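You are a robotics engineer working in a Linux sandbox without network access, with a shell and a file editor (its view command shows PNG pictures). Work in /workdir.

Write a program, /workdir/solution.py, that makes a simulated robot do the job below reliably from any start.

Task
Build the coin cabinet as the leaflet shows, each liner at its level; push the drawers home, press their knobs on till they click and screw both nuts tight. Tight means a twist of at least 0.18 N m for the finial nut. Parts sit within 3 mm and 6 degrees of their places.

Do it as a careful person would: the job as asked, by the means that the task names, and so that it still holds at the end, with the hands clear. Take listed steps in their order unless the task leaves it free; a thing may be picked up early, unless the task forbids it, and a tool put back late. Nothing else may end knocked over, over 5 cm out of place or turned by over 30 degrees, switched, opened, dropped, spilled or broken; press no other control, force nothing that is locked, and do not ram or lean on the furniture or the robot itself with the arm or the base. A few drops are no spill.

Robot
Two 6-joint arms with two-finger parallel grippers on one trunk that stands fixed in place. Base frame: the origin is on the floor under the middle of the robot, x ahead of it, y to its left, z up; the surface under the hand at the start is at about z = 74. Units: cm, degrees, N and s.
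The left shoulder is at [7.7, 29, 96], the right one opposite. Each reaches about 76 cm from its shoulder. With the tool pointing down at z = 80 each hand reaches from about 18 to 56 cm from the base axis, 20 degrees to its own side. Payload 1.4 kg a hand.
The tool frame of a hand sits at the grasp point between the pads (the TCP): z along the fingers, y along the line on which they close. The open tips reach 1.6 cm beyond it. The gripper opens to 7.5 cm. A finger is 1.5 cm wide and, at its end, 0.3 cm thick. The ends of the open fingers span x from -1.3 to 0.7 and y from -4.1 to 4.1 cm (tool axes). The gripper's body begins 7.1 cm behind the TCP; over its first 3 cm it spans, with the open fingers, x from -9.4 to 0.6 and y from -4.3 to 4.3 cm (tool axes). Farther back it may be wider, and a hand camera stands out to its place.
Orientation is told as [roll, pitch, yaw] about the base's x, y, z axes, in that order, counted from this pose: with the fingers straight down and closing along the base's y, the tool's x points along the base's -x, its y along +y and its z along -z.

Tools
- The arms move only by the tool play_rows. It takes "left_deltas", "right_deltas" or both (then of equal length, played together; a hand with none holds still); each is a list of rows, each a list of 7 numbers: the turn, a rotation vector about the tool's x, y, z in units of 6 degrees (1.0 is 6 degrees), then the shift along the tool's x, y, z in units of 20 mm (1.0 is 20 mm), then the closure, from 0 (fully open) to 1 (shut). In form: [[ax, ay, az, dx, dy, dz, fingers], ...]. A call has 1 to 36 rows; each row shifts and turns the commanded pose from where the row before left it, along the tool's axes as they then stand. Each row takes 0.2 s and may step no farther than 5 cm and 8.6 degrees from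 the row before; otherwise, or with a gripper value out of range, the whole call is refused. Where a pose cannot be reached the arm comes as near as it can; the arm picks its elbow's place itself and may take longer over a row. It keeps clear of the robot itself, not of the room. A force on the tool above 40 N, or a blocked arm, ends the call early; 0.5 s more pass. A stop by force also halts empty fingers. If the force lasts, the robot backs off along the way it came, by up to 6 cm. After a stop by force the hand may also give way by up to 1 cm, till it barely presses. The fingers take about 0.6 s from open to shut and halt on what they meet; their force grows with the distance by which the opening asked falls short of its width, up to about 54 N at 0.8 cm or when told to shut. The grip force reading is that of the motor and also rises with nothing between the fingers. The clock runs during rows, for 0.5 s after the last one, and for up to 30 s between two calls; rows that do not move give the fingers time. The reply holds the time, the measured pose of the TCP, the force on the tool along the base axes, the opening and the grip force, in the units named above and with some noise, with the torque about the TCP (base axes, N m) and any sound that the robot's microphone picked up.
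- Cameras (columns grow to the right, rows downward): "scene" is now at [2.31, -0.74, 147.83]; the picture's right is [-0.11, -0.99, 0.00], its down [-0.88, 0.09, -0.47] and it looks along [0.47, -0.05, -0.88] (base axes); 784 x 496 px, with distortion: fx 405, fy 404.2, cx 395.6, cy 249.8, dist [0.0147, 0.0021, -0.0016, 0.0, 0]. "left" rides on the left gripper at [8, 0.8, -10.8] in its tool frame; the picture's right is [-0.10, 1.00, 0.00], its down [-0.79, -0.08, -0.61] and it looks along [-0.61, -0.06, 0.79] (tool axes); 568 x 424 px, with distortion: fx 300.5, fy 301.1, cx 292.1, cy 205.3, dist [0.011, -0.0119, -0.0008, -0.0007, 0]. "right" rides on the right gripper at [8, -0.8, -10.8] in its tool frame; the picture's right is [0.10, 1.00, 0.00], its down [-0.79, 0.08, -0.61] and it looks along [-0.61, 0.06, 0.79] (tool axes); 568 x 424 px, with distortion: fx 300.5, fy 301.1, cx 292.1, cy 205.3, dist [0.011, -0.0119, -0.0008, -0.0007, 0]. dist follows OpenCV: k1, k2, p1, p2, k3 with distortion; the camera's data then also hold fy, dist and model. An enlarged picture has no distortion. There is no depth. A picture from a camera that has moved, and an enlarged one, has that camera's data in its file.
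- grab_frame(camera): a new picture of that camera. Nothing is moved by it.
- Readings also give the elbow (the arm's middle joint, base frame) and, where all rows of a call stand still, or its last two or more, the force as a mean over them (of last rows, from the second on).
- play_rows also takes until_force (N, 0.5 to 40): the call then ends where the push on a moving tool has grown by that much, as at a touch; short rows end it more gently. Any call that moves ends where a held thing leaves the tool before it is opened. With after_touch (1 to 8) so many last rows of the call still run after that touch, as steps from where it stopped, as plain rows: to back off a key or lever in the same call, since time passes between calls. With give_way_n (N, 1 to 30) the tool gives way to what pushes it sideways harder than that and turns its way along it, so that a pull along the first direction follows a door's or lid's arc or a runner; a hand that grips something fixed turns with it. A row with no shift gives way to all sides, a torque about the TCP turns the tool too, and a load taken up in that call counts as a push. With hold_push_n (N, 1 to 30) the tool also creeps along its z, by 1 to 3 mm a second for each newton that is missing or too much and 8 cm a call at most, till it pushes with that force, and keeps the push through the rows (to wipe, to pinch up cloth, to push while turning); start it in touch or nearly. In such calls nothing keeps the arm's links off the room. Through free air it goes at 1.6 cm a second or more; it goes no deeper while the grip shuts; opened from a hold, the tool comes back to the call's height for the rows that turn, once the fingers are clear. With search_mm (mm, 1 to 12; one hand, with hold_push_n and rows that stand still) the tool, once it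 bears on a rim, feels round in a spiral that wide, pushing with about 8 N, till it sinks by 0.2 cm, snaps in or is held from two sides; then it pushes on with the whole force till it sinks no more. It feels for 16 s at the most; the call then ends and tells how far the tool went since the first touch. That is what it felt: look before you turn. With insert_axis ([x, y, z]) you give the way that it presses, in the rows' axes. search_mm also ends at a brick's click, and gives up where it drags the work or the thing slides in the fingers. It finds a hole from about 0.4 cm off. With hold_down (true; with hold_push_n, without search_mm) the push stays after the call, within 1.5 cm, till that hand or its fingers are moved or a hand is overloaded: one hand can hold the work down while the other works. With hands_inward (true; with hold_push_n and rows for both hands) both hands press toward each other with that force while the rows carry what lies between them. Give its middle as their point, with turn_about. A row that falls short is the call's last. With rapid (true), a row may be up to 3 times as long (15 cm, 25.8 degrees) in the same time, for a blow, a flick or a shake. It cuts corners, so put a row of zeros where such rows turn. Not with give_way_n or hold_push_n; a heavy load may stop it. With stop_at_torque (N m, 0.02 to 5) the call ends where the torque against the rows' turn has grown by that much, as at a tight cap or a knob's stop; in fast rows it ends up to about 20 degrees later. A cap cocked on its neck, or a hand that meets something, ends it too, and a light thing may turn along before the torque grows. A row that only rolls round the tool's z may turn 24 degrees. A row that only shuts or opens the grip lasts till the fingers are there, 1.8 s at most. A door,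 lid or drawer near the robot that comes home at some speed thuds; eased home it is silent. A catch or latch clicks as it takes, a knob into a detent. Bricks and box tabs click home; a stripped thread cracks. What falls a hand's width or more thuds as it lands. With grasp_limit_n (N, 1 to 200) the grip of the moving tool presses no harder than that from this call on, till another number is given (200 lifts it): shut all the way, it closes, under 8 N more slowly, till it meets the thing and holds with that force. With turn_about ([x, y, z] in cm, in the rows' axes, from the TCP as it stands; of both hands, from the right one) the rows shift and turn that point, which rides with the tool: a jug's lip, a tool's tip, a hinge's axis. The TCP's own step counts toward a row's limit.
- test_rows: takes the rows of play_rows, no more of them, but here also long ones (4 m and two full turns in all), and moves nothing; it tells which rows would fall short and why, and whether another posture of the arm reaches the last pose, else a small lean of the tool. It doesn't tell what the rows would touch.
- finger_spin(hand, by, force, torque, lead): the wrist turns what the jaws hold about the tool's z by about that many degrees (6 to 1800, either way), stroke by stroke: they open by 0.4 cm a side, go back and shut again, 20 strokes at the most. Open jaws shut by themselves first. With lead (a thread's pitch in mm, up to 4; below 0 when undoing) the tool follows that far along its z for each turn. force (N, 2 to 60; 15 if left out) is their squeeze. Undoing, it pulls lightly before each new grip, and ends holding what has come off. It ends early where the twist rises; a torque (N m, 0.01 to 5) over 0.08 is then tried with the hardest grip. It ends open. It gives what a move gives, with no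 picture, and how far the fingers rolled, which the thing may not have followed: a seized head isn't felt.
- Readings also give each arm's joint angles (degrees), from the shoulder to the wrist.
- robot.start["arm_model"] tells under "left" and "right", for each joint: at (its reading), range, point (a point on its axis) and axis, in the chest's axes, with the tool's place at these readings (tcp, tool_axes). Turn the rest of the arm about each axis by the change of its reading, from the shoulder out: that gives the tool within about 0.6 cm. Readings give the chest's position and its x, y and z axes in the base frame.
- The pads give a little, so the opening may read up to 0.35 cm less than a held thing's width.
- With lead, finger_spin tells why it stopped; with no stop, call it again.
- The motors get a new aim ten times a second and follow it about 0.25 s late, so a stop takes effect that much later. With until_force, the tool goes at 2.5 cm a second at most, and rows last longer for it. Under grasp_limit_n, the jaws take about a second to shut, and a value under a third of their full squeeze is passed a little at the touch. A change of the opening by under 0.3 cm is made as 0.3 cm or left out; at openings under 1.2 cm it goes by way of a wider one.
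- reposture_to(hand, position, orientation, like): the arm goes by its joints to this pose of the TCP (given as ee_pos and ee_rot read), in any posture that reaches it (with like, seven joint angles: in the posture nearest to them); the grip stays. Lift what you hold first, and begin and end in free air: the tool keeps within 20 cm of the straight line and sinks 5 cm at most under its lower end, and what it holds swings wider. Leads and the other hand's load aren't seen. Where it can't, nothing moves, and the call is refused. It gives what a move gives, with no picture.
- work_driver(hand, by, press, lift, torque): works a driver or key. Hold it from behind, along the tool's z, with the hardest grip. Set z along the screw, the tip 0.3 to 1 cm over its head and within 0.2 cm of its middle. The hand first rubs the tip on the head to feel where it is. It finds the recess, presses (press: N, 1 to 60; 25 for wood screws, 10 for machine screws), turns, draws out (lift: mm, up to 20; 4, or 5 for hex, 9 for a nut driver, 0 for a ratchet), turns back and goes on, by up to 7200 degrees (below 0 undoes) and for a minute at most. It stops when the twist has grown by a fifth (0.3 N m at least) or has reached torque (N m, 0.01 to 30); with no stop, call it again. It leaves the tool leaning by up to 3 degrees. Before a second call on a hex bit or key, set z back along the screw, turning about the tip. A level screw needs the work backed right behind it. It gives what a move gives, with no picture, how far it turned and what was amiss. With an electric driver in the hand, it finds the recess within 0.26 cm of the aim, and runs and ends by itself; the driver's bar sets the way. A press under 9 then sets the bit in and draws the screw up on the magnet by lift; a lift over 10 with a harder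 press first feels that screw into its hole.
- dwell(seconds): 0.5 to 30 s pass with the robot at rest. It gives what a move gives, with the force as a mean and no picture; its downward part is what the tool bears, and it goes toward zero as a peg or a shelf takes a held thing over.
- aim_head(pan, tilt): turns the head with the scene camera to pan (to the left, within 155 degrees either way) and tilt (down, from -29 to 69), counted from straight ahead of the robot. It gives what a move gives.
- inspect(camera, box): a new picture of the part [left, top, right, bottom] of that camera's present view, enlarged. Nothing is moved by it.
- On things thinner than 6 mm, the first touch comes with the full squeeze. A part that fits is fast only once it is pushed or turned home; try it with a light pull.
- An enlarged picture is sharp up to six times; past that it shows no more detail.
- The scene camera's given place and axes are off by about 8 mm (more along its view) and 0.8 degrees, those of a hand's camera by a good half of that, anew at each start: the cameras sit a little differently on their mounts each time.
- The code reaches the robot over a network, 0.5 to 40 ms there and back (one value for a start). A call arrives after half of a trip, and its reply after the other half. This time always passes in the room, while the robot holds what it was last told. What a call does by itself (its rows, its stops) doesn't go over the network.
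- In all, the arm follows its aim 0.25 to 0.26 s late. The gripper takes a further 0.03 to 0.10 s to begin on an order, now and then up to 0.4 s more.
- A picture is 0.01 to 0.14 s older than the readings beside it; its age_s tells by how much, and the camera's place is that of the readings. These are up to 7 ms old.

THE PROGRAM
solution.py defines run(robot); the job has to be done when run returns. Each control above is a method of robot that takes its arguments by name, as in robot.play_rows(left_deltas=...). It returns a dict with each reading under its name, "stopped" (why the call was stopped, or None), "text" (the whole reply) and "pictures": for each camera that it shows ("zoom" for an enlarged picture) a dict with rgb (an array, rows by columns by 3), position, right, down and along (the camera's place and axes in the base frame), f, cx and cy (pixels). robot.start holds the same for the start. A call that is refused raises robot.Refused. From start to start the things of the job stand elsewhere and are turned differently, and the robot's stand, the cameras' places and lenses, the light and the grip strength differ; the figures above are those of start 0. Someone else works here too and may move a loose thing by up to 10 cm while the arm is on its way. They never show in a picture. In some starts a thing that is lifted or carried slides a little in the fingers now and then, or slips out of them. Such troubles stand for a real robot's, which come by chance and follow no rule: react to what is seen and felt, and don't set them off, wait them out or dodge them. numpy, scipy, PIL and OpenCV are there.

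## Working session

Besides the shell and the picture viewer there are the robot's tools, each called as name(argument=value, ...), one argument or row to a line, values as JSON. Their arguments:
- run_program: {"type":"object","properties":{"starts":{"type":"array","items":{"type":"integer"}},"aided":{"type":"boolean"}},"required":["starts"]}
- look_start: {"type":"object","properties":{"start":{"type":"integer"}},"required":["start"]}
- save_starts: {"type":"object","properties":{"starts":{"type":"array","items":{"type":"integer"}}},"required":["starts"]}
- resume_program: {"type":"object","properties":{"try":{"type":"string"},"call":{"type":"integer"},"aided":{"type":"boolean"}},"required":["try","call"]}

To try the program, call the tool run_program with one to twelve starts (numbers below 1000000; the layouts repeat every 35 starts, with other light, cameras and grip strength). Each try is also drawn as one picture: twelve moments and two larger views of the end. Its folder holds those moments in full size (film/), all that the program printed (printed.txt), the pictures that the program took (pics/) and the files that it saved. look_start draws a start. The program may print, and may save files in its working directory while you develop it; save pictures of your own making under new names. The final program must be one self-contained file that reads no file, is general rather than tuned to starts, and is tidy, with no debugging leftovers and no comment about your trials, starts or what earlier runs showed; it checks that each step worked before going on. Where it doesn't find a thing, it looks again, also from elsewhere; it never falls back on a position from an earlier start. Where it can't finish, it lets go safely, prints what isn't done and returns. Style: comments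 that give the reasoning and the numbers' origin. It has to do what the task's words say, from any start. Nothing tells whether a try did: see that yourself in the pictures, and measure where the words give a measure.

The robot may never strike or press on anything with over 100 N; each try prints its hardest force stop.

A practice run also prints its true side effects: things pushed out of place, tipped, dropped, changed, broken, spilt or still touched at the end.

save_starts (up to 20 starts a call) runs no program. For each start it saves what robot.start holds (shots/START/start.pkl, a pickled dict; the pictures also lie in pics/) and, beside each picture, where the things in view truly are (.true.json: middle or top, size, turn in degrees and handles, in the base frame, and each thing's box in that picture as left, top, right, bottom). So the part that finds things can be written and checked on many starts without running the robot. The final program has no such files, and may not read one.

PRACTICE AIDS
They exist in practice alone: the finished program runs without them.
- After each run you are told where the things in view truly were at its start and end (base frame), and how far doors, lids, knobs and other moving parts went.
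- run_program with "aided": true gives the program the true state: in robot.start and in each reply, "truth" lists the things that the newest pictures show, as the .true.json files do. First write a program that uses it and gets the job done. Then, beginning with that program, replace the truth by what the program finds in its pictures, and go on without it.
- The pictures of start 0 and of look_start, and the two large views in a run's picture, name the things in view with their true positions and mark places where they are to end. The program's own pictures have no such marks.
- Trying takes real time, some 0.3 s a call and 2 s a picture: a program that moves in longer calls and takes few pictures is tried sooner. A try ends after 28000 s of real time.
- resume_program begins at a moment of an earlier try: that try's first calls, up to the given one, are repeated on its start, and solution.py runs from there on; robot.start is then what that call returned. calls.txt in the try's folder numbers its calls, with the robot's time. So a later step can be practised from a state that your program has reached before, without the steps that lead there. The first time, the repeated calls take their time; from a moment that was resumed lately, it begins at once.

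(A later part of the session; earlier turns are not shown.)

```bash
cd /workdir; cat src/k_job*
```

```text
# ---------------------------------------------------------------------------
# The job, in the leaflet's order
# ---------------------------------------------------------------------------
PANEL_X = 51.0      # as far out as this the fingers still close square on a panel that faces the robot
DRAGGED = spread((0.6, 0.6, 0.005), (0.03, 0.03, 2))        # the doubt in a tray that was slid along
TIGHT = 0.3         # N m; 0.18 are asked for, and the pads slip on the knurl long before the thread could strip
SLIDING = spread((0.3, 0.08, 0.02), (0.2, 0.2, 0.7))        # the doubt in a drawer on its rails


class Job(Hands):
    def prepare(self):
        for arm in self.arms:
            self.park(arm)
        self.turn_head(0, 58)
        self.survey(self.overview())
        log('missing', [p.name for p in self.parts if not p.found], self.order)  #DBG
        if self.order is None:
            raise Trouble('the leaflet could not be read')
        for arm, tray in zip(self.arms, self.trays.values()):
            self.get_bearings(arm, tray)
            self.park(arm)
        self.look_around(self.parts)

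    def look_around(self, wanted):
        """Search for the wanted parts that the head does not find with the hands' cameras, which see behind things."""
        places = [(x, y, 0) for y in (-53, -34, -14, 14, 40) for x in (-14, 2, 18)]
        # A part that has been seen before is first looked for near that place.
        if len(wanted) == 1:
            places.sort(key=lambda place: np.linalg.norm(at(self.between, place) - wanted[0].middle))
        for place in places:
            point, arm = at(self.between, place), self.left if place[1] > 0 else self.right
            if not all(part.found for part in wanted) and not arm.held and self.watch(arm, point, distances=(20, 26)):
                self.look([arm], {})
                overview = Overview([arm.view()])
                for part in wanted:
                    if not part.found and part.kind in FACES:
                        self.search(part, overview)
                self.search_brass(overview)
                log('looked around', place, [p.name for p in self.parts if not p.found])  #DBG
                self.park(arm)

    def in_cabinet(self, T):
        return lambda: self.plinth.world @ T

    def site(self, x=40.0, yaw=0.0):
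        """A place for the cabinet midway between the trays and clear of the leaflet.

        Facing the robot at x = 40, both hands reach over its rods and square on to its back.
        """
        T = self.between
        x = min(x, self.fixtures['leaflet'].T[0, 3] - (10.5 if yaw else 12.5))
        return flat_pose(*at(T, (x - T[0, 3], 0, 0))[:2], TABLE_Z, yaw_of(T) + yaw)

    def keep_free(self):
        """The room that the cabinet and the way of its drawers take up at either of its sites."""
        return Body('site', slab((-18, 14), both(11), (0, 15)), self.site())

    def clear(self, zone):
        """Set the loose parts aside that lie in the zone."""
        for part in self.parts:
            if part.found and part.parent is None and part is not self.plinth:
                balls = skin(part, np.eye(4))
                if clearance(balls[None, :, :3], balls[:, 3], [zone])[0] < 0:
                    log('CLEAR', part.name)  #DBG
                    self.set_aside(part, self.spots(part, [self.keep_free()]))

    def set_plinth(self):
        site = self.site()
        self.clear(Body('site', slab(both(7.3), both(9.2), (0, 15)), site))
        seen = False
        for _ in range(5):
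            for arm in self.arms:
                self.park(arm)
            seen |= self.orient_plinth()
            distance, angle = apart(self.plinth.T, site)[0], wrap(yaw_of(self.plinth.T) - yaw_of(site))
            log('plinth', seen, distance, angle)  #DBG
            if seen and distance < 1.5 and abs(angle) < 5:
                return
            if not seen and abs(angle) > 90:
                self.plinth.T = self.plinth.T @ flat_pose(0, 0, 0, 180)
            # More than a quarter turn would cross the hands, so a larger one is made in two goes.
            self.carry_plinth(site @ flat_pose(0, 0, 0, angle / 2 if seen and abs(angle) > 105 else 0), 12.5)
        raise Trouble('the plinth does not face the front')

    def turn_cabinet(self, slack=1):
        """The hand rolls by 118 degrees at most. For its camera to pass over the cabinet when it brings a
        knob, the front has to be farther out and turned away from the right shoulder.

        Pressing on knobs may shift it; it is brought back once it is off by slack times 1.5 cm or 5 degrees.
        """
        site = self.site(45.0, -12.0)
        # The lowest drawer will need the room in front.
        zone = slab(both(7.6), both(9.5), (0, 15))
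        zone.solid((-17, 0), both(6.3), (PLINTH_HEIGHT, 15))
        for _ in range(2):
            distance, angle = apart(self.plinth.T, site)
            log('cabinet', distance, angle)  #DBG
            if max(distance / 1.5, angle / 5) < slack or any(arm.held for arm in self.arms):
                return
            self.clear(Body('site', zone, site))
            for arm in self.arms:
                self.park(arm)
            self.carry_plinth(site, ROD_TIP - 0.6)

    def need(self, part):
        """Search for the part if it has been lost."""
        if not part.found:
            for arm in self.arms:
                self.park(arm)
            self.survey(self.overview())
            self.look_around([part])
        if not part.found:
            raise Trouble(f'the {part.name} is not found')

    def within_reach(self, part):
        """Whether any grip reaches the part. Once tries at it have failed, there has to be some reach to spare."""
        for arm in self.arms:
            spare = 1.2 * min(len(arm.taboos), 2) * unit((part.middle - arm.base) * (1, 1, 0))
            stops = [Stop(shifted(stop.T, spare), stop.out) for stop in pick_stops(part)]
            if np.isfinite(ease(arm, stops, self.grips[part.kind]).max()):
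                return True
        return False

    def rake(self, part):
        """Draw a nut or a knob nearer by 7 cm, under the shut fingers. It may tumble, and has to be found anew."""
        def hold(drawn):
            return flat_pose(*part.middle[:2], part.middle[2] + part.shape.profile[:, 1].max(), heading) @ pose(-drawn * EX)

        arm = self.nearest(part.middle)
        heading = math.degrees(math.atan2(*(part.middle - arm.base)[1::-1]))
        grip = best_grip([arm], [Stop(hold(drawn), 2 * EZ) for drawn in (0, 7)], rakes(), self.obstacles(part))[1]
        self.park(arm.other)
        arm.open_to(0, grasp_limit_n=20)
        self.travel(arm, arm.reach(shifted(hold(0) @ grip.T, 2 * EZ)))
        self.see_loose(arm, part)
        arm.settle(hold(0) @ grip.T, within=0.2, tries=3)
        way = arm.reach([hold(drawn) @ grip.T for drawn in range(8)])
        arm.play(arm.paced(way + arm.aim - arm.q + arm.lead(-4 * EZ, part.middle), 2))
        log('raked', gap(arm.tool.T, hold(7) @ grip.T), arm.force)  #DBG
        part.found = False
        arm.relax()
        arm.slide(shifted(arm.tool.T, 3 * EZ))

    def fit_part(self, part, seat, host, finish=None):
        # After a mishap the part may well be in its seat.
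        if (part.parent is host or not part.found) and self.find_in_seat(part, seat, host):
            return
        self.need(part)
        if isinstance(part.shape, Turned) and part.parent is None and not self.within_reach(part):
            self.rake(part)
            self.need(part)
        arm, stop = self.fetch(part, seat)
        self.put(arm, seat, stop, host, finish or self.looks_home)

    def fit_side(self, side, y):
        seat = Seat(self.in_cabinet(pose((0, y, SIDE_FOOT))), {self.plinth: NUDGED},
                    (ROD_TIP - SIDE_FOOT, PLINTH_HEIGHT - SIDE_FOOT))
        self.fit_part(side, seat, self.plinth)

    def between_sides(self, x, z):
        """The pose at the height z of the cabinet, midway between the sides as they truly stand."""
        def where():
            left, right = (at(side.T, (x, 0, z - SIDE_FOOT)) for side in self.sides)
            return self.plinth.world @ flat_pose(*(left + right)[:2] / 2, z, math.degrees(math.atan2(right[0] - left[0], 2 * ROD_Y)))
        return where

    def carcass(self):
        return {self.plinth: NUDGED, **dict.fromkeys(self.sides, LOOSE_FIT)}

    def fit_back(self):
        mouth = self.between_sides(4.81, TOP_FOOT)
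        drop = TOP_FOOT - PLINTH_HEIGHT
        self.fit_part(self.back, Seat(lambda: mouth() @ pose((0, 0, -drop)), self.carcass(), (drop, drop - 0.53)), self.plinth)

    def fit_liner(self, i):
        """The drawers are alike, so the liner goes into any that it can be brought to."""
        def seat(drawer):
            # The drawer's front stands 1.1 cm above its walls and is passed a little to the rear.
            return Seat(lambda: drawer.world @ pose(LINER_SEAT), {drawer: NUDGED}, (DRAWER_WALL - LINER_SEAT[2],),
                        air=1.45, aside=0.35 * EX)

        liner, drawers = self.liners[self.order[i]], self.drawers
        if liner.found and liner.parent is None and liner.way_out is None:
            k = next((k for k in range(i, 4) if drawers[k].found
                      and self.plan(liner, seat(drawers[k]).stops(liner.kind), lambda: self.spots(liner))), i)
            drawers[i], drawers[k] = drawers[k], drawers[i]
        self.need(drawers[i])
        # Right before the robot's plate there is no room for the hand.
        point = at(drawers[i].world, LINER_SEAT)
        if point[0] < 30 and not any(np.isfinite(ease(arm, seat(drawers[i]).stops(liner.kind), self.grips[liner.kind],
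                                                      self.obstacles(liner)).max()) for arm in self.arms):
            self.set_aside(drawers[i], [s for s in self.spots(drawers[i], [self.keep_free()]) if 30 < at(s.T, LINER_SEAT)[0] < 44])
        self.fit_part(liner, seat(drawers[i]), drawers[i])

    def fit_drawer(self, drawer, level):
        # It goes in half a centimetre high, to clear the rails' ends, and is let go where the hand has room.
        shorts = (1.5, 2.5, 3.3) if level > PLINTH_HEIGHT else (1.5, 2.5, 3.5, 4.5)
        self.fit_part(drawer, Seat(self.between_sides(DRAWER_FRONT, level + 0.5), self.carcass(), (DRAWER_LENGTH,),
                                   -EX, shorts, sink=0.5), self.plinth)

    def push_home(self, drawer, level, click=False):
        """Push on the drawer's front, or on its knob, until it is flush with the sides and, if need be, a click is heard."""
        seat = Seat(self.between_sides(DRAWER_FRONT, level), self.carcass(), out=-EX)
        knob = next((k for k in self.knobs if k.parent is drawer), None)
        for beyond in (0.1, 0.3, 0.6, None):
            log('push home', seat.depth(drawer))  #DBG
            # A knob that has twice borne double the force that it takes has snapped in between two calls, unheard.
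            loose = click and not self.clicked() and beyond in (0.1, 0.3)
            # 0.3 cm are allowed; the cameras are good to 0.1 cm.
            if seat.depth(drawer) < (0.2 if knob else 0.14) and not loose:
                return
            if beyond is None:
                raise Trouble(f'{drawer.name} does not go home')
            point = (-KNOB_LENGTH * bool(knob), 0, KNOB_HOLE)
            self.push(drawer, point, seat, beyond, SLIDING, (lambda arm: self.press(arm, knob, seat)) if loose else None)

    def choose(self, parts, i, seat):
        """Of alike parts, bring the one that is easiest to get to the seat to the place i in their list."""
        scores = {}
        for k in range(i, len(parts)):
            if parts[i].found and parts[i].parent is None and parts[k].found and max(scores.values(), default=-9) < -1:
                move = self.plan(parts[k], seat.stops(parts[k].kind), lambda: self.spots(parts[k]))
                scores[k] = move.score if move else -np.inf
        k = max(scores, key=scores.get, default=i)
        log('choose', scores)  #DBG
        parts[i], parts[k] = parts[k], parts[i]
        return parts[i]

    def fit_knob(self, i):
        def finish(arms, seat, stop):
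            arm = arms[0]
            for radius in (0.6, 0.9, None):
                if self.clicked():
                    break
                # The drawer and the grip give, so a pin beside the hole feels much like one in it.
                self.see_held(arms, seat, knob.shape.corners)
                log('  pin: depth %.2f astray %.2f' % (seat.depth(knob), self.astray(arm, seat, stop.twin)), 'drawer out %.2f' % (DRAWER_FRONT - drawer.T[0, 3]))  #DBG
                if (ajar := DRAWER_FRONT - drawer.T[0, 3]) > 0.3:
                    arm.slide(shifted(arm.tool.T, -ajar * seat.outward()), 3)
                    drawer.T = shifted(drawer.T, ajar * EX)
                if seat.depth(knob) < 0.55 * PIN_LENGTH:
                    self.press(arm, knob, seat)
                    break
                if radius is None or self.astray(arm, seat, stop.twin) > 0.7:
                    break
                self.wiggle(arm, seat, stop.twin, radius)
                self.feed(arm, seat, stop.twin, -0.15, 0.17, 0.3, 0.2)
            if self.clicked():
                knob.move_to(seat.pose(0, stop.twin))
            return self.clicked()

        drawer = self.drawers[i]
        seat = Seat(lambda: drawer.world @ pose((0, 0, KNOB_HOLE), rot(EY, -90)),
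                    {self.plinth: NUDGED, drawer: SLIDING}, (PIN_LENGTH,), air=0.6)
        if not self.clicked() and self.knobs[i].parent is None:
            self.turn_cabinet(2)
        knob = self.choose(self.knobs, i, seat)
        if not self.clicked():
            self.fit_part(knob, seat, drawer, finish)
        knob.found, knob.parent = True, drawer
        knob.move_to(seat.where())
        self.push_home(drawer, DRAWER_LEVELS[i], click=True)
        if not self.clicked():
            print(f'The {knob.name} is pressed on as far as it goes, but no click was heard.')

    def press(self, arm, knob, seat):
        """Press the knob on. If the cabinet slides away before it clicks, the other hand holds that down for a second go."""
        self.bear_on(arm, knob, seat)
        if not self.clicked():
            with self.held_down(arm.other):
                self.bear_on(arm, knob, seat)

    @contextlib.contextmanager
    def held_down(self, arm):
        """Within this block the arm's fingertips lean on the top liner with 20 N, so that the cabinet does not slide."""
        gap_left, before = 0.3, arm.q
        tips = [(x, y, DRAWER_LEVELS[-1] + LINER_SEAT[2] + 0.55 + gap_left) for x, y in ((2, 0), (1.5, -2), (1.5, 2), (-2.5, 0))]
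        grips = [grip for tip in tips for angle in range(0, 180, 30)
                 for grip in pinches([tip], rot(EZ, angle) @ EY, range(-45, 46, 15), 0, abs(tip[1]) / 4)]
        grip = best_grip([arm], [Stop(self.plinth.T, 3 * EZ)], grips, self.obstacles(), wary=True)[1]
        arm.open_to(0, grasp_limit_n=20)
        self.travel(arm, arm.reach(shifted(self.plinth.T @ grip.T, 3 * EZ)))
        self.look([arm], {self.plinth: 9 * NUDGED}, at(self.plinth.T, self.plinth.shape.corners))
        arm.settle(self.plinth.T @ grip.T, within=0.2, tries=3)
        try:
            arm.slide(shifted(arm.tool.T, -gap_left * EZ), 2)
            arm.play(arm.paced([arm.aim + arm.lead(-20 * EZ, at(arm.tool.T, FINGERTIP * EZ))], 2))
            log('  hold down', gap(arm.tool.T, self.plinth.T @ grip.T), arm.force)  #DBG
            yield
        finally:
            log('  held down', gap(arm.tool.T, self.plinth.T @ grip.T), arm.force)  #DBG
            arm.relax()
            arm.slide(shifted(arm.tool.T, 3 * EZ))
        self.travel(arm, before)

    def bear_on(self, arm, knob, seat):
        """Bear on the knob, 2 N harder at each step, until it snaps in or the cabinet slides, as it does at about 12 N if left free."""
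        point, start, inward, gone = knob.middle, arm.tool.T, -seat.outward(), 0
        for i in range(13):
            if self.clicked() or gone > 0.9:
                break
            # The joints' friction would lead the push aside, so the hand is steered back onto the pin's axis.
            aim = arm.aim + arm.lead(2 * inward, point) + 0.7 * (arm.reach(shifted(start, gone * inward)) - arm.q)
            # A pin that has caught on the rim comes free when it is rubbed round.
            rub = [arm.lead(2 * rot(inward, angle) @ EZ, point) for angle in range(0, 360, 60)] * (i > 2)
            arm.play(arm.paced(aim + np.array([*rub, np.zeros(6)]), 3))
            gone = (arm.tool.T - start)[:3, 3] @ inward
            log('  press', 2 * i + 2, (arm.tool.T - start)[:3, 3] @ seat.where()[:3, :3], arm.force, self.link.heard)  #DBG
        arm.relax()
        # The pin's last stretch and the give of the wrist make up 0.6 cm at most.
        self.plinth.T = shifted(self.plinth.T, max(0, gone - 0.6) * inward * (1, 1, 0))

    def fit_top(self):
        if self.top.found and self.top.parent is None and self.top.way_out is None:
            self.turn_cabinet(2)
        self.fit_part(self.top, Seat(self.in_cabinet(pose((0, 0, TOP_FOOT))), {self.plinth: NUDGED}, (ROD_TIP - TOP_FOOT,)),
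                      self.plinth)

    def fit_nut(self, i, y):
        rest = TOP_FOOT + TOP_THICKNESS + NUT_RUN
        seat = Seat(self.in_cabinet(pose((0, y, rest))), {self.plinth: NUDGED, self.top: LOOSE_FIT}, (ROD_TIP - rest,), air=0.7)
        self.fit_part(self.choose(self.nuts, i, seat), seat, self.plinth)

    def longest_stroke(self, nut):
        """By how many degrees the nut can be turned in one stroke at most, and the arm and the grip that begin it."""
        strokes = []
        for arm, T in itertools.product(self.arms, spinners()):
            poses = np.array([flat_pose(0, 0, 0, -angle) @ T for angle in range(0, 720, 6)])
            q, slack = arm.backward(nut.world @ poses)
            good = (slack > 4) & (arm.room(q, self.obstacles(nut), NUT_WIDTH + 1.8, wary=False) > 0.2)
            good[1:] &= np.abs(np.diff(q, axis=0)).max(1) < 20
            # The hand comes and goes at a stroke's beginning.
            starts = np.flatnonzero(arm.backward(drawn_back(nut.world @ poses[:60], 3.3))[1] > 2)
            strokes += [(6 * good[k:].argmin() - 6, arm, Grip(poses[k], NUT_WIDTH, 0, 3.3)) for k in starts]
        return max(strokes, key=lambda stroke: stroke[0], default=(0, None, None))

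    def screw_tight(self, nut):
        """Run the nut down with a light grip until it bears, then tighten it slowly with the hardest."""
        def hold(angle):
            return nut.world @ flat_pose(0, 0, -NUT_PITCH * angle / 360, -angle) @ grip.T

        span, arm, grip = self.longest_stroke(nut)
        log('SCREW', arm and arm.name, span)  #DBG
        if span < 45:
            raise Trouble(f'no hand can turn the {nut.name}')
        self.park(arm.other)
        self.close_on(arm, nut, grip, lambda: hold(0), 20)
        home, bears = TOP_FOOT + TOP_THICKNESS, False
        for _ in range(int(NUT_RUN / NUT_PITCH * 360 / span) + 8):
            angles = spaced(0, min(span, 70), 2) if bears else spaced(0, span, 8)
            felt = arm.twist(arm.reach([hold(angle) for angle in angles]), TIGHT if bears else TIGHT / 2)
            turned = wrap(-yaw_of(arm.tool.T @ inv(hold(0))) - 120) + 120
            log('  stroke', round(turned), felt, arm.torque, gap(arm.tool.T, hold(turned))[:3], arm.opening, 'z %.2f' % (nut.T[2, 3] - home))  #DBG
            arm.open_to(NUT_WIDTH + 1.6)
            nut.T[2, 3] = home if felt else max(home, nut.T[2, 3] - NUT_PITCH * turned / 360)
            arm.play(arm.reach([hold(angle) for angle in spaced(turned, 0, 8)]))
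            if bears and felt:
                break
            bears = felt
            # Each grip pulls the soft arm's aim a little aside, which would add up.
            arm.aim = arm.q
            arm.settle(hold(0), within=0.1, tries=4)
            self.pinch(arm, nut, grip, 200 if bears else 20)
        else:
            raise Trouble(f'the {nut.name} does not get tight')
        arm.slide(drawn_back(arm.tool.T, grip.back))
        around = at(nut.world, nut.shape.corners)
        seen = self.look([arm], {self.top: LOOSE_FIT, nut: spread((0.03, 0.03, 0.3), 0.3)}, around, around)
        log('  nut', seen, nut.T[:3, 3] - (0, 0, home))  #DBG
        if not seen or nut.T[2, 3] > home + 0.4:
            raise Trouble(f'the {nut.name} is not down on the top')

    def fit_board(self):
        seat = Seat(lambda: self.top.world @ pose((4.78, 0, 0.3)), {self.plinth: NUDGED, self.top: LOOSE_FIT}, (TOP_THICKNESS - 0.3,))
        self.fit_part(self.board, seat, self.top)

    @contextlib.contextmanager
    def loaded(self, tray):
        """Within this block, what stands on the tray moves with it."""
        riders = [p for p in self.parts if p.found and p.parent is None
                  and np.all(np.abs(at(inv(tray.T), p.middle)[:2]) < tray.shape.hi[0, :2])]
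        for part in riders:
            part.attach(tray)
        try:
            yield
        finally:
            for part in riders:
                part.attach(None)

    def draw_near(self, tray, panel):
        """The fingers cannot close square on a panel at the far end of the reach, and askew it would jam
        in its slot. So its tray is first drawn nearer, by the panel."""
        for _ in range(3):
            distance = panel.T[0, 3] - PANEL_X
            log('DRAW', distance)  #DBG
            if distance < 1.5 or abs(at(inv(tray.T), panel.middle)[0] - 15.2) > 1:
                return
            # The soft arm stays about a centimetre behind.
            pull = -(distance + 1) * tray.T[:3, 0]
            arm, grip = best_grip(self.arms, [Stop(panel.T, pull)], hooks(panel.kind), self.obstacles(panel))
            self.park(arm.other)
            self.close_on(arm, panel, grip, lambda: panel.T @ grip.T, 12)
            before = arm.tool.T[:3, 3]
            arm.slide(shifted(arm.tool.T, pull), 2.5)
            arm.relax()
            with self.loaded(tray):
                tray.T = shifted(tray.T, (arm.tool.T[:3, 3] - before) * (1, 1, 0))
                arm.open_to(grip.width + 2)
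                arm.slide(drawn_back(arm.tool.T, 3.5))
                if not self.look([arm], {tray: DRAGGED}, at(tray.T, tray.shape.corners)):
                    raise Trouble(f'the {tray.name} is not seen')

    def put_back(self, tray):
        """Push a tray that was drawn near back to its place, by the holder of the panel."""
        point = (14.38, 0, 2.3) if tray.kind == 'left tray' else (14.3, -5.6, 1.4)
        for _ in range(3):
            distance = (self.homes[tray] - tray.T)[:3, 3] @ tray.T[:3, 0]
            log('tray off', gap(tray.T, self.homes[tray]) * (1, 1, 1, 57, 57, 57))  #DBG
            if distance < 1.5:
                return
            home = tray.T @ pose((distance, 0, 0))
            with self.loaded(tray):
                self.push(tray, point, Seat(lambda: home, out=-EX), 0, DRAGGED)

    def steps(self):
        """The steps' names, what does each, and whether the job has to stop if it fails."""
        left, right = self.trays.values()
        steps = [('survey', self.prepare, True), ('plinth', self.set_plinth, True),
                 ('left tray near', lambda: self.draw_near(left, self.back), False),
                 ('left side', lambda: self.fit_side(self.sides[0], ROD_Y), True),
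                 ('right side', lambda: self.fit_side(self.sides[1], -ROD_Y), True),
                 ('back', self.fit_back, True), ('left tray back', lambda: self.put_back(left), False),
                 ('turn cabinet', self.turn_cabinet, False)]
        for i, level in enumerate(DRAWER_LEVELS):
            steps += [(f'liner {i + 1}', lambda i=i: self.fit_liner(i), True),
                      (f'drawer {i + 1}', lambda i=i, z=level: self.fit_drawer(self.drawers[i], z), True),
                      (f'push {i + 1}', lambda i=i, z=level: self.push_home(self.drawers[i], z), True)]
        steps += [(f'knob {i + 1}', lambda i=i: self.fit_knob(i), True) for i in range(4)]
        steps += [('top', self.fit_top, True), ('right tray near', lambda: self.draw_near(right, self.board), False)]
        for i, y in enumerate(both(ROD_Y)):
            steps += [(f'nut {i + 1}', lambda i=i, y=y: self.fit_nut(i, y), True),
                      (f'screw {i + 1}', lambda i=i: self.screw_tight(self.nuts[i]), True)]
        return steps + [('board', self.fit_board, True), ('right tray back', lambda: self.put_back(right), False),
                        ('check', self.check_drawers, True)]

    def check_drawers(self):
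        """The work on the cabinet may have shaken a drawer out."""
        for arm in self.arms:
            self.park(arm)
        front = at(self.plinth.T, corners((DRAWER_FRONT - 2, -7, 0), (DRAWER_FRONT, 7, TOP_FOOT)))
        arms = [self.right] * self.watch(self.right, front.mean(0), self.drawers, distances=(11, 16), outward=-self.plinth.T[:3, 0])
        if not self.look(arms, {**self.carcass(), **dict.fromkeys(self.drawers, SLIDING)}, front):
            raise Trouble('the drawers are not seen')
        for drawer, level in zip(self.drawers, DRAWER_LEVELS):
            self.push_home(drawer, level)

    def stand_by(self, arm):
        """Take a hand out of the head's view. What it holds stays upright."""
        if not arm.held:
            # The fingers may still be round something.
            arm.open_to(min(FULL_OPENING, arm.opening + 1.4))
            if arm.room(arm.q[None], self.obstacles(), arm.opening, wary=False)[0] < 1:
                with contextlib.suppress(Trouble):
                    arm.slide(drawn_back(arm.tool.T, 3.3))
            return self.park(arm)
        q, slack = arm.backward(np.array([pose((x, arm.side * y, z), rot(EZ, yaw) @ arm.tool.T[:3, :3]) for x, y, z, yaw
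                                          in itertools.product((24, 30, 36), (28, 36), (100, 105), range(0, 360, 20))]))
        for k in np.argsort(np.abs(q - arm.q) @ JOINT_REACH + 1000 * (slack < 3))[:3]:
            if slack[k] >= 3 and self.travel(arm, q[k], must=False):
                return None

    def unload(self, arm):
        """Set down what the hand holds, if there is a place for it."""
        if arm.held and (spot := self.best_stop(arm, self.spots(arm.held))):
            self.set_down(arm, spot)

    def abandon(self, arm):
        """What the hand could not set down in a free place is lowered until it bears on something."""
        if arm.held:
            drop = at(arm.held.world, arm.held.shape.corners)[:, 2].min() - TABLE_Z
            way, slack = arm.backward(np.array(line(arm.tool.T, shifted(arm.tool.T, -drop * EZ))))
            with contextlib.suppress(Trouble):
                arm.play(arm.paced(way[np.minimum.accumulate(slack) > 0], 2), until_force=10)
            self.let_go(arm, None)

    def recover(self, failures):
        """Free the hands and take stock, since things may have slipped or been moved."""
        for arm in self.arms:
            arm.relax()
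            if arm.held:
                with contextlib.suppress(Trouble):
                    self.check_grip(arm)
            # A fresh grip may do better, but the thin panels would not stand on their own.
            if failures > 1 and arm.held and arm.held.kind not in ('back', 'board'):
                self.unload(arm)
        for arm in sorted(self.arms, key=lambda a: a.held is not None):
            self.stand_by(arm)
        if self.between is not None:
            self.survey(self.overview())

    def attempt(self, name, step):
        """Try a step up to ten times. Returns whether it was done."""
        self.link.heard, self.left.taboos, self.right.taboos = '', [], []
        for failures in range(10):
            try:
                if failures:
                    self.recover(failures)
                step()
                return True
            # A refused call, or a fit that breaks down on a poor picture, is met like any other trouble.
            except Exception as trouble:
                print(f'{name}: {trouble}')
                for arm in self.arms:
                    arm.taboos.append(arm.q)
                log('TROUBLE', name, trouble, '' if isinstance(trouble, Trouble) else traceback.format_exc())  #DBG
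        return False

    def finish(self):
        """Leave the hands empty and clear, and the trays in their places."""
        for action, things in ((self.unload, self.arms), (self.abandon, self.arms), (self.put_back, self.homes), (self.stand_by, self.arms)):
            for thing in things:
                try:
                    action(thing)
                except Exception as trouble:
                    print(f'tidying up: {trouble}')
```

```bash
cd /workdir; cat src/j_hands*
```

```text
# ---------------------------------------------------------------------------
# Handling: taking a part, carrying it, feeding it into its seat and letting go
# ---------------------------------------------------------------------------
PARK = np.array([10.0, -30, 95, 80, 0, 0])     # the hand is high, close in and out of the head's view
NUDGED = spread((0.15, 0.15, 0.005), (0.03, 0.03, 0.7))      # the doubt in a thing that may have been touched
LOOSE_FIT = spread((0.08, 0.08, 0.03), (0.4, 0.4, 0.7))      # the play of a part in its seat
# The pads fix a held part's place across the fingers; it may slide and swivel between them.
IN_HAND, SLID = spread((0.25, 0.08, 0.25), (0.7, 2.5, 0.7)), spread((0.9, 0.1, 0.9), (1, 10, 1))


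def across_sight(doubt, sight):
    """The doubt with little left of it along a level line of sight, where only the apparent size of a thing would tell."""
    sight = np.r_[unit(sight), 0, 0, 0]
    keep = np.eye(6) - np.clip(1 - 2 * abs(sight[2]), 0, 0.8) * np.outer(sight, sight)
    return keep @ doubt @ keep


class Seat:
    """Where a part goes, and how.

    where() gives its pose from what was last seen of the hosts, a dict of their doubts. It comes in
    against out, a direction in that pose's frame, and meets something that has to fit at each
    of the gates (cm from home). It is let go at one of the shorts (cm from home), after it has
    been lowered by sink. Until just before the first gate it keeps aside by a vector.
    """

    def __init__(self, where, hosts=None, gates=(), out=EZ, shorts=(0,), air=1.0, sink=0.0, aside=(0, 0, 0)):
        self.where, self.hosts, self.gates, self.out, self.shorts = where, hosts or {}, gates, out, shorts
        self.first, self.sink, self.aside = max(gates, default=0), sink, np.array(aside)
        self.hover = max(self.first, 0.3) + air

    def pose(self, depth, twin):
        return self.where() @ pose(depth * self.out + np.interp(depth - self.first, (0.45, 1.1), (0, 1)) * self.aside) @ twin

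    def depth(self, part):
        return at(inv(self.where()), part.world[:3, 3]) @ self.out

    def outward(self):
        return self.where()[:3, :3] @ self.out

    def stops(self, kind):
        return [Stop(self.pose(short, S), self.outward() * (self.hover - short), 0.15 * short, S, short)
                for S in twins(kind) for short in self.shorts]

    def rest(self, depth, twin=np.eye(4)):
        """The pose in which a part that is let go at this depth comes to rest."""
        return shifted(self.pose(depth, twin), -self.sink * EZ)

    def shaken(self):
        """The hosts' doubts after a jolt. What is held in a seat has no more play than before."""
        return {host: doubt if doubt is LOOSE_FIT else 12 * doubt for host, doubt in self.hosts.items()}

    def rests(self, part):
        """The poses in which the part may be left. One that is let go short of home may stay as far in as it has got."""
        depth = np.clip(self.depth(part), 0, max(self.shorts) and max(self.shorts) + 0.5)
        return [self.rest(depth, S) for S in twins(part.kind)]

    def off(self, part):
        """How far the worst corner of the part lies from its place; for a round part, the worst end."""
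        points = part.shape.corners * ((0, 0, 1) if isinstance(part.shape, Turned) else 1)
        return np.linalg.norm([at(T, points) - at(part.world, points) for T in self.rests(part)], axis=2).max(1).min()

    def takes(self, part):
        """Whether the part was seen in its place. If so, its height and tilt are the seat's from now on."""
        if self.off(part) > (0.6 if self.gates else 1.5):
            return False
        T = min(self.rests(part), key=lambda T: apart(T, part.world)[1])
        part.move_to(nudged(T, gap(part.world, T) * (1, 1, 0, 0, 0, 1)))
        return True


class Hands(Bench):
    def __init__(self, robot):
        super().__init__(robot)
        self.grips = grip_table()

    def clicked(self):
        """Whether a knob has been heard to snap in during the present step."""
        return 'snap' in self.link.heard

    def travel(self, arm, goal, must=True):
        """Go to the posture through free air. Returns whether there was a way."""
        cargo = upright = None
        if arm.held:
            cargo = np.vstack([skin(p, arm.tool.T) for p in self.parts if arm.tool in p.lineage()])
            upright = arm.held.T[:3, 2] if arm.held.kind == 'drawer' else None
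        way = arm.route(goal, self.obstacles(arm.tool), arm.opening, cargo, upright)
        if way is None and must:
            raise Trouble(f'the {arm.name} arm has no free way')
        if way is None:
            return False
        arm.follow(way[1:], 12 if arm.held else 18)
        log('travel', arm.name, len(way) - 1, 'legs to', arm.tool.T[:3, 3], goal.round(), 'lag', arm.aim - arm.q)  #DBG
        return True

    def nearest(self, point):
        return min(self.arms, key=lambda arm: np.linalg.norm(arm.base - point))

    def park(self, arm):
        goal = PARK * (arm.side, 1, 1, 1, 1, 1)
        if np.abs(arm.q - goal).max() > 4:
            self.travel(arm, goal)

    def get_bearings(self, arm, tray):
        """The readings are some degrees off; views of the tray from well above it show by how much."""
        for yaws, lean in (((0, 20, 40), 10), ((-50, -35, -20, 50, 70), -10)):
            q, slack = arm.backward(np.array([pose((min(tray.T[0, 3] - 6, 38), np.clip(tray.T[1, 3], -34, 34), 97),
                                                   rot(EZ, arm.side * yaw) @ rot(EY, 180 + lean)) for yaw in yaws]))
            self.travel(arm, q[(np.minimum(slack, 5) - 0.01 * np.arange(len(q)) - 5 * arm.unlucky(q)).argmax()])
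            if not self.look([arm], {}):
                raise Trouble(f'the {arm.name} hand does not recognise its tray')
        log('errors', arm.errors[:6] * (1, 1, 1, 57, 57, 57), arm.errors[6:])  #DBG

    def best_opening(self, arm, part, T, grip):
        """The opening that leaves the fingers most room as they come to the pose T or leave it."""
        q, width = arm.reach([drawn_back(T, d) for d in spaced(0, grip.back, 1)]), grip.width
        bodies = self.obstacles(part) if isinstance(part.shape, Turned) else self.obstacles()
        spares = np.minimum([SPARE, 0.55, 0.7, 0.9], (FULL_OPENING - width) / 2)
        room = [min(arm.room(q, bodies, width + 2 * s, wary=False).min(), s) + 0.1 * s for s in spares]
        return width + 2 * spares[np.argmax(room)]

    def see_loose(self, arm, part):
        """Measure a part that lies before the hand."""
        around = at(part.world, corners(part.shape.bounds[0] - 1, part.shape.bounds[1] + 1))
        aslant = part.kind in WELL_RADII and part.world[2, 2] < math.cos(math.radians(2))
        doubt = resting(0.3, 2.5, 0.4 if aslant else 0.06)
        if not (isinstance(part.shape, Turned) and part.parent is None):
            seen = self.look([arm], {part: doubt}, around, around if isinstance(part.shape, Turned) else None)
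            part.doubted = not seen
        # Half of a small round outline finds some edge in any attitude, so a fit that is less than good has to beat the others.
        elif not (seen := self.look([arm], {part: across_sight(doubt, part.middle - arm.camera.world[:3, 3])}, around, around, 0.78)):
            point, before = part.middle, part.T
            self.measure([arm], {})
            if not self.spot(part, [part.T, *self.attitudes(part.kind, *point[:2])], None, (0.4, 8), 0.58):
                self.false_leads.append(point)
            elif part.T[:3, 2] @ before[:3, 2] > math.cos(math.radians(15)):
                part.T, seen = unspun(part.T, before), True
        if not seen or part.kind == 'knob' and self.lies_reversed(part):
            raise Trouble(f'the {part.name} is not where or as it was')

    def close_on(self, arm, part, grip, hold, force=200):
        """Bring the fingers round the part, by sight, and shut them. hold() is the hand's pose for that."""
        def short(distance):
            return drawn_back(hold(), distance)

        opening = self.best_opening(arm, part, hold(), grip)
        arm.open_to(opening)
        self.travel(arm, arm.reach(short(grip.back)))
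        for _ in range(3):
            self.see_loose(arm, part)
            far = arm.miss(short(grip.back), TIPS) > 0.8
            arm.settle(short(grip.back), within=0.2, tries=2)
            if not far:
                break
        # A knob that is nudged rolls far, so the room is judged again from close by.
        if part.kind == 'knob' and arm.room(arm.reach([short(1), hold()]), self.obstacles(part), grip.width + 2 * SPARE,
                                            wary=False).min() < grip.least_room - 0.1:
            raise Trouble(f'there is no room for that grip on the {part.name}')
        if abs(opening - (better := self.best_opening(arm, part, hold(), grip))) > 0.3:
            arm.open_to(better)
        arm.slide(short(0.4))
        arm.settle(hold(), within=0.1, tries=4)
        log(' at grip, miss', gap(arm.tool.T, hold()) * (1, 1, 1, 57, 57, 57), 'opening %.2f' % opening)  #DBG
        self.pinch(arm, part, grip, force)

    def pinch(self, arm, part, grip, force):
        opening = arm.opening
        arm.open_to(0, grasp_limit_n=force)
        log(' closed', arm.opening)  #DBG
        if not max(grip.width - (0.4 if force == 200 else 1), grip.width / 3) < arm.opening < grip.width + 0.3:
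            arm.open_to(opening)
            arm.slide(drawn_back(arm.tool.T, grip.back))
            raise Trouble(f'the fingers missed the {part.name}')

    def take(self, part, move):
        arm, grip, stop = move.arm, move.grip, move.start
        part.T = part.T @ stop.twin
        log('TAKE', part.name, arm.name, 'score %.1f' % move.score, 'tcp', grip.T[:3, 3], 'z', grip.T[:3, 2], 'x', grip.T[:3, 0], 'to', move.end and (move.end.T[:3, 3], round(yaw_of(move.end.T))))  #DBG
        self.park(arm.other)
        self.close_on(arm, part, grip, lambda: part.world @ grip.T)
        part.attach(arm.tool)
        arm.held, arm.grip, part.way_out = part, grip, None
        # The pads have squared the part up; only its place along them and its swivel stay as they were.
        off = part.T @ grip.T
        part.T = pose(off[:3, 3] * (1, 0, 1), rot(EY, math.degrees(rotvec(off)[1]))) @ inv(grip.T)
        arm.slide(shifted(arm.tool.T, stop.out + 0.3 * EZ), 4)
        self.check_grip(arm)

    def play_both(self, aims):
        """Run both arms through as many aims. Returns why they were stopped, if they were."""
        for i in range(0, len(aims[0]), 36):
            rows = {arm.name + '_deltas': arm.rows(own[i:i + 36]) for arm, own in zip(self.arms, aims)}
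            if stopped := self.left.heed(self.link.call('play_rows', **rows)):
                self.right.aim = self.right.q
                return stopped
        return None

    def land(self, height, patience):
        """Lower both hands in small steps, each until it is at the height or has fallen behind its steps by patience."""
        asked = np.array([arm.tool.T[2, 3] for arm in self.arms])
        for _ in range(18):
            now = np.array([arm.tool.T[2, 3] for arm in self.arms])
            steps = 0.3 * ((now > height) & (now - asked < patience))
            log('  land', now - height, now - asked)  #DBG
            if not steps.any():
                break
            self.play_both([[arm.aim + arm.reach(shifted(arm.tool.T, -step * EZ)) - arm.q] for arm, step in zip(self.arms, steps)])
            asked -= steps

    def carry_plinth(self, goal, height):
        """Lift the plinth by both rods, since it would swing round one, and set it down at the goal.

        The hands hold the rods at the height and keep their bearing; the rods roll between the pads.
        """
        plinth, lift = self.plinth, 3.5 * EZ
        midway = nudged(plinth.T, gap(goal, plinth.T) / 2)
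        holds = []
        for arm in self.arms:
            rod = (0, arm.side * math.copysign(ROD_Y, midway[1, 1]), height)
            # The hands come from their own sides, so that the arms keep apart when the rods stand in a row.
            grips = [Grip(pose(R=rot(EZ, -arm.side * heading) @ rot(EY, 90 + dip)), 0.5, max(0, 60 - heading) / 15, 3.3)
                     for heading in range(20, 81, 10) for dip in (15, 30, 45)]
            stops = [Stop(pose(at(T, rod)), lift) for T in (plinth.T, midway, goal)]
            grip = best_grip([arm], stops, grips, self.obstacles(plinth))[1]
            holds.append(lambda T, rod=rod, grip=grip: pose(at(T, rod)) @ grip.T)
            self.close_on(arm, plinth, grip, lambda: holds[-1](plinth.T))
        lags = np.zeros((2, 3))
        for way in ([plinth.T, shifted(plinth.T, lift), shifted(goal, lift)], [shifted(goal, lift), shifted(goal, 1.5 * EZ)]):
            way = [T for A, B in zip(way, way[1:]) for T in line(A, B, 0.9)]
            stopped = self.play_both([arm.reach([shifted(hold(T), lag * min(1, (i + 1) / 3)) for i, T in enumerate(way)])
                                      for arm, hold, lag in zip(self.arms, holds, lags)])
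            if stopped:
                break
            # The load pulls the hands off their aims; that is made up for on the way down.
            lags[:, :2] = np.mean([(hold(way[-1]) - arm.tool.T)[:2, 3] for arm, hold in zip(self.arms, holds)], 0)
        # A rod may have slid down in the fingers, so the last stretch goes by feel. After a stop the joints' play comes first.
        self.land(TABLE_Z + height, 0.9 if stopped else 0.5)
        log(' carried', *[gap(a.tool.T, h(goal)) * (1, 1, 1, 57, 57, 57) for a, h in zip(self.arms, holds)], [a.opening for a in self.arms])  #DBG
        # Where the hands have got to tells where the plinth is, also if they were stopped on the way.
        left, right = (arm.tool.T[:3, 3] for arm in self.arms)
        along = (left - right) * np.sign(midway[1, 1])
        plinth.T = flat_pose(*(left + right)[:2] / 2, TABLE_Z, math.degrees(math.atan2(-along[0], along[1])))
        for arm in self.arms:
            arm.relax()
        for arm in self.arms:
            arm.open_to(3)
            arm.slide(drawn_back(arm.tool.T, 4))
        if not self.look(self.arms, {plinth: 9 * NUDGED}, at(plinth.T, plinth.shape.corners)):
            raise Trouble('the plinth is not seen where it was set down')

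    def check_grip(self, arm):
        if not arm.holds():
            part, arm.held = arm.held, None
            part.attach(None)
            part.found = False
            raise Trouble(f'the {part.name} has slipped out of the {arm.name} hand')

    def spots(self, part, barred=()):
        """Free, level places between and on the trays where the part can wait, clear of the barred bodies."""
        frame, stops, lo, hi = self.between, [], *part.shape.bounds
        # A flat part may jut a little over the table's edge; a round one keeps away from it.
        edge = TABLE_FRONT + (2.5 if isinstance(part.shape, Turned) else -2)
        for x, y in itertools.product((-18, *range(-16, 17, 4)), range(-56, 41, 4)):
< truncated lines 264-341 >
... - eyes, axis=1) - 0.0005 * np.abs(q - arm.q).sum(1) - 0.5 * arm.unlucky(q)
        score -= 0.8 * np.clip(0.3 - unit(eyes - point) @ outward, 0, 1)
        order = [k for k in np.argsort(-score) if slack[k] > 8 and sine[k] > 0.5][:400]
        worker, here = arm.other, arm.other.q
        for worker.q in [*postures, here]:
            worker.tool.T = worker.forward(worker.q)[1]
            order = [k for k, room in zip(order, arm.room(q[order], self.obstacles(), FULL_OPENING)) if room > 1.25] if order else []
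        centres, radii = worker.balls()
        marks = [at(s.world, s.shape.outline(at(inv(s.world), self.head.T[:3, 3]))[0]) for s in subjects]
        marks = [m[np.argsort(np.linalg.norm(m - point, axis=1))[:300:6]] for m in marks]

        def shown(eye, points):
            rays = unit(points - eye)
            along = np.clip((centres - eye) @ rays.T, 0, np.linalg.norm(points - eye, axis=1))
            cut = (np.linalg.norm(eye + along[..., None] * rays - centres[:, None], axis=2) < radii[:, None]).any(0)
            return np.mean(~cut & ~hidden(points, eye, self.things()))

        order = sorted(order[:90], key=lambda k: -score[k] - 0.4 * sum(math.log(shown(eyes[k], m) + 0.02) for m in marks))
        arm.open_to(FULL_OPENING)
        for k in order[:3]:
            log(' watch', arm.name, 'from', eyes[k] - point, 'sine %.2f' % sine[k], [round(shown(eyes[k], m), 2) for m in marks])  #DBG
            try:
                if self.travel(arm, q[k], must=False):
                    return True
            except Trouble:
                arm.taboos.append(q[k])
                raise
        return False

    def nose(self, part, seat, twin):
        """The corners of the end that goes in first, in the part's frame."""
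        return part.shape.corners[np.argsort(part.shape.corners @ (twin[:3, :3].T @ seat.out))[:4]]

    def see_held(self, arms, seat, points, shaken=False):
        """Measure the held part against its hosts, with a close look at these points of it. Returns whether it was seen.

        Hosts that have been shaken may lie well off their places.
        """
        self.check_grip(arms[0])
        part = arms[0].held
        around = at(part.world, corners(points.min(0) - 2, points.max(0) + 2))
        hosts, before, pivot = seat.shaken() if shaken else seat.hosts, part.T, np.array([-0.4, 0, 0.8])
        if self.look(arms, {**hosts, part: IN_HAND}, around, around if isinstance(part.shape, Turned) else None):
            # A knob that is seen clear of the pads has been taken for something behind it.
            if part.kind != 'knob' or at(part.T, [(0, 0, 0.4), (0, 0, 1.5)])[:, 2].min() < FINGERTIP:
                return True
            part.T = before
            return self.measure(arms, {**hosts, part: IN_HAND / 25}, 0.3)
        # The part may have swivelled about the middle of the pads.
        for angle in (0, 20, -20, 40, -40):
            part.T = pose(pivot, rot(EY, angle)) @ pose(-pivot) @ before
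            if self.measure(arms, {**seat.shaken(), part: SLID}, 0.62 if angle else 0.5):
                return True
        part.T = before
        return False

    def line_up(self, arms, seat, twin, within):
        """Hold the part just clear of its seat and square to it, by sight."""
        arm, part = arms[0], arms[0].held
        for _ in range(4):
            # A part can be set down by feel alone.
            if not self.see_held(arms, seat, self.nose(part, seat, twin)) and seat.gates:
                raise Trouble(f'the {part.name} or its place is not seen')
            goal, points = seat.pose(seat.hover, twin) @ inv(part.T), at(part.T, self.nose(part, seat, twin))
            miss = arm.miss(goal, points)
            log('  line up: miss %.2f' % miss, gap(part.world, seat.pose(seat.hover, twin)) * (1, 1, 1, 57, 57, 57))  #DBG
            arm.settle(goal, points, within, 3)
            if miss < 3 * within:
                break

    def astray(self, arm, seat, twin):
        """How far the held part's nose lies beside its way in, at the worst corner."""
        part = arm.held
        return arm.miss(seat.pose(seat.depth(part), twin) @ inv(part.T), at(part.T, self.nose(part, seat, twin)))

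    def step(self, arm, seat, twin, stride, steer):
        """Move the held part in by the stride and take out the share steer of its sideways error."""
        part = arm.held
        now = seat.depth(part)
        here, *ahead = arm.reach([seat.pose(d, twin) @ inv(part.T) for d in spaced(now, now - stride, 1)])
        arm.play(arm.paced(arm.aim + ahead - here + steer * (here - arm.q), 4))
        log('   step %.2f -> %.2f astray %.2f' % (stride, seat.depth(part), self.astray(arm, seat, twin)), gap(inv(seat.where()) @ part.world, inv(seat.where()) @ seat.pose(seat.depth(part), twin)) * (1, 1, 1, 57, 57, 57), 'lag', (arm.aim - arm.q).round(1), 'F', arm.force)  #DBG
        self.check_grip(arm)
        return now - seat.depth(part)

    def feed(self, arm, seat, twin, depth, stride, steer, patience):
        """Move the held part in to the depth. Returns False if something stops it.

        patience is by how many cm the part may fall behind its steps; 0.1 cm is 2 to 3 N downward.
        Sideways the arm is softer, and both the steps and the patience grow with that.
        """
        owed, scale = 0.0, np.clip(arm.softness(seat.outward(), arm.tool.T[:3, 3]) / 0.1, 1, 3)
        while (left := seat.depth(arm.held) - depth) > 0.04:
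            asked = min(stride * math.sqrt(scale), left + 0.02 + owed)
            owed = max(0, owed + asked - self.step(arm, seat, twin, asked, steer))
            if owed > patience * scale:
                return False
            # A long part that has caught with one corner swivels in the fingers and pushes the hand aside.
            if 1 < seat.depth(arm.held) < seat.first and self.astray(arm, seat, twin) > 0.75:
                raise Trouble(f'the {arm.held.name} has caught')
        return True

    def wiggle(self, arm, seat, twin, radius):
        """Rub the part round on what stops it, in three widening turns, until it sinks in."""
        part = arm.held
        now = seat.depth(part)
        nose = at(part.world, self.nose(part, seat, twin).mean(0))
        push = arm.lead(-2.5 * seat.outward(), nose)
        # The arm is stiff upward, so a level seat gets half the radius that way.
        sideways = seat.where()[:3, 1]
        across = np.cross(seat.outward(), sideways) * (1, 1, 0.5)
        for shares in np.linspace(0, 1, 36).reshape(3, 12):
            poses = []
            for share in shares:
                angle, r = 6 * np.pi * share, radius * (0.4 + 0.6 * share)
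                T = seat.where() @ pose(now * seat.out, rot(seat.out, 3 * r * math.sin(1.6 * angle))) @ twin @ inv(part.T)
                poses.append(shifted(T, r * (math.cos(angle) * across + math.sin(angle) * sideways)))
            # While the joints keep moving, their friction cancels out: the spiral needs no lead but the push.
            arm.play(arm.reach(poses) + push)
            log('   wiggle %.2f: %.2f' % (radius, seat.depth(part)), gap(inv(seat.where()) @ part.world, inv(seat.where()) @ seat.pose(seat.depth(part), twin)) * (1, 1, 1, 57, 57, 57), 'lag', (arm.aim - arm.q).round(1), 'F', arm.force)  #DBG
            if now - seat.depth(part) > 0.15:
                break
        arm.play(arm.paced([arm.reach(seat.pose(seat.depth(part), twin) @ inv(part.T)) + push], 4))

    def pass_gate(self, arm, seat, twin, gate, steer):
        """Ease the part through a place where it has to fit. Returns whether it went through."""
        beyond = max(gate - 0.6, gate / 2)
        for radius in (0.6, 0.9, 1.2, None):
            if self.feed(arm, seat, twin, beyond, 0.17, steer, 0.3 if radius == 0.6 else 0.4) or self.clicked():
                return True
            if radius:
                self.wiggle(arm, seat, twin, radius)
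        return False

    def feed_in(self, arm, seat, stop):
        """Take the part from its hover through the gates and home. Returns whether it got there."""
        part, twin, first = arm.held, stop.twin, seat.first
        # The joints take up their play on the way down; the last errors go just above the first gate.
        self.feed(arm, seat, twin, first + 0.3, 0.25, 0.7, 1.2)
        for _ in range(5 * bool(seat.gates)):
            if self.astray(arm, seat, twin) > 0.08 and seat.depth(part) > first + 0.05:
                self.step(arm, seat, twin, 0.02, 0.7)
        for gate in seat.gates:
            if gate < first and not self.feed(arm, seat, twin, gate + 0.25, 0.8, 0.2, 0.7):
                return False
            if not self.pass_gate(arm, seat, twin, gate, 0.3 if gate == first else 0):
                return False
        self.feed(arm, seat, twin, stop.short + 0.3, 0.8, 0.3 * bool(seat.sink), 0.7)
        # A part that goes all the way is fed on until it bears on its seat; sideways that would shove the host along.
        self.feed(arm, seat, twin, stop.short or (-0.6 if seat.outward()[2] > 0.5 else -0.15), 0.17, 0, 0.25)
        if seat.depth(part) > stop.short + 0.3:
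            return False
        if seat.sink:
            rest = seat.rest(seat.depth(part))
            self.feed(arm, Seat(lambda: rest), twin, 0, 0.25, 0, 0.6)
        return True

    def let_go(self, arm, host):
        part = arm.held
        arm.relax()
        part.attach(host)
        arm.held = None
        arm.open_to(self.best_opening(arm, part, arm.tool.T, arm.grip))
        arm.slide(drawn_back(arm.tool.T, arm.grip.back + 0.3))

    def looks_home(self, arms, seat, stop):
        """A host that slid away under the push would have felt the same as a part that went in."""
        part = arms[0].held
        self.see_held(arms, seat, part.shape.corners)
        log('  fed in: off %.2f' % seat.off(part))  #DBG
        return seat.off(part) < 0.55

    def put(self, arm, seat, stop, host, finish=None):
        """Carry the held part to its seat, feed it in and let go. finish() fastens it or checks on it before that."""
        part, twin, arms = arm.held, stop.twin, [arm]
        log('PUT', part.name, arm.name, seat.where()[:3, 3], stop.short)  #DBG
        self.travel(arm, arm.reach(seat.pose(seat.hover + 0.4, twin) @ inv(part.T)))
        if seat.gates:
            way = [seat.pose(d, twin) @ inv(part.T) for d in spaced(seat.hover, stop.short, 5)]
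            mouth = at(seat.pose(seat.gates[0], twin), self.nose(part, seat, twin).mean(0))
            postures = list(arm.reach(way + [drawn_back(way[-1], arm.grip.back)]))
            if self.watch(arm.other, mouth, [part, *seat.hosts], postures, outward=seat.outward()):
                arms.append(arm.other)
        for _ in range(4):
            self.line_up(arms, seat, twin, 0.12 if seat.gates else 0.3)
            # After a stop by force the part is drawn out as after any other failure, if it is still held.
            with contextlib.suppress(Trouble):
                if self.feed_in(arm, seat, stop) and (finish is None or finish(arms, seat, stop)):
                    break
            self.check_grip(arm)
            if self.clicked():
                break
            arm.relax()
            arm.slide(shifted(arm.tool.T, seat.outward() * (seat.hover + 0.5 - seat.depth(part))), 4)
            seen = self.see_held(arms, seat, part.shape.corners, shaken=True)
            log('  drawn out', seen, seat.depth(part))  #DBG
            # A pin that has stuck in its hole draws the drawer along; the fingertips will press it on.
            if seen and part.kind == 'knob' and seat.depth(part) < 0.8 * PIN_LENGTH:
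                break
        else:
            raise Trouble(f'the {part.name} does not go in')
        self.let_go(arm, host)
        around = at(part.world, part.shape.corners)
        seen = (self.look(arms, {**seat.hosts, part: spread(0.15, 1)}, around, around if isinstance(part.shape, Turned) else None)
                or self.measure(arms, {**seat.shaken(), part: spread(0.3, 2)}))
        log(' placed', part.name, seen, 'off %.2f' % seat.off(part), gap(inv(seat.where()) @ part.world, inv(seat.where()) @ seat.pose(stop.short, twin)) * (1, 1, 1, 57, 57, 57))  #DBG
        if not (seen and seat.takes(part)):
            raise Trouble(f'the {part.name} is not seen in its place')

    def find_in_seat(self, part, seat, host):
        """Look for a part that was let go or lost near its seat. Returns whether it is home there.

        One that has stuck on its way in counts as loose again.
        """
        arm = self.nearest(seat.where()[:3, 3])
        part.found, part.parent = True, host
        part.move_to(seat.rest(0))
        arms = [arm] * self.watch(arm, part.middle, [part], outward=seat.outward())
        around = at(part.world, part.shape.corners)
        self.look(arms, seat.hosts or {self.plinth: NUDGED}, around, around if isinstance(part.shape, Turned) else None)
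        doubt = spread(0.15 + 0.4 * np.abs(host.world[:3, :3].T @ seat.outward()), 2)
        for depth in spaced(0, seat.first, 1.2):
            part.move_to(seat.rest(depth))
            if self.measure(arms, {**seat.hosts, part: doubt}, SEEN):
                if seat.takes(part):
                    return True
                part.way_out = seat.outward() * (seat.hover - seat.depth(part))
                part.attach(None)
                return False
        part.attach(None)
        part.found = False
        return False

    def push(self, body, point, seat, beyond, doubt, finish=None):
        """Push the body into its seat, and try to by beyond, with the fingertips at this point of its front.

        finish() may press on from there.
        """
        def see():
            if not self.look([arm], {**seat.hosts, body: doubt}, at(body.world, body.shape.corners)):
                raise Trouble(f'the {body.name} is not seen')

        # The room is judged with the body at home and the fingers a little short of it.
        now, way_out = body.world, seat.outward() * (seat.depth(body) + 1)
        body.move_to(seat.where())
        try:
            arm, grip = best_grip(self.arms, [Stop(seat.pose(0.4, pose(point)), way_out)], pokes(), self.obstacles())
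        finally:
            body.move_to(now)
        poke = pose(point) @ grip.T
        self.park(arm.other)
        arm.open_to(0, grasp_limit_n=20)
        self.travel(arm, arm.reach(seat.pose(seat.depth(body) + 1.3, poke)))
        see()
        arm.settle(seat.pose(seat.depth(body) + 0.6, poke), within=0.2, tries=2)
        arm.slide(seat.pose(0.3, poke), 3)
        arm.settle(seat.pose(-beyond, poke), within=0.08, tries=4)
        log(' pushed', gap(arm.tool.T, seat.pose(0, poke)) * (1, 1, 1, 57, 57, 57), arm.force)  #DBG
        if finish:
            finish(arm)
        arm.relax()
        arm.slide(seat.pose(2.5, poke))
        body.move_to(seat.where())
        see()
```

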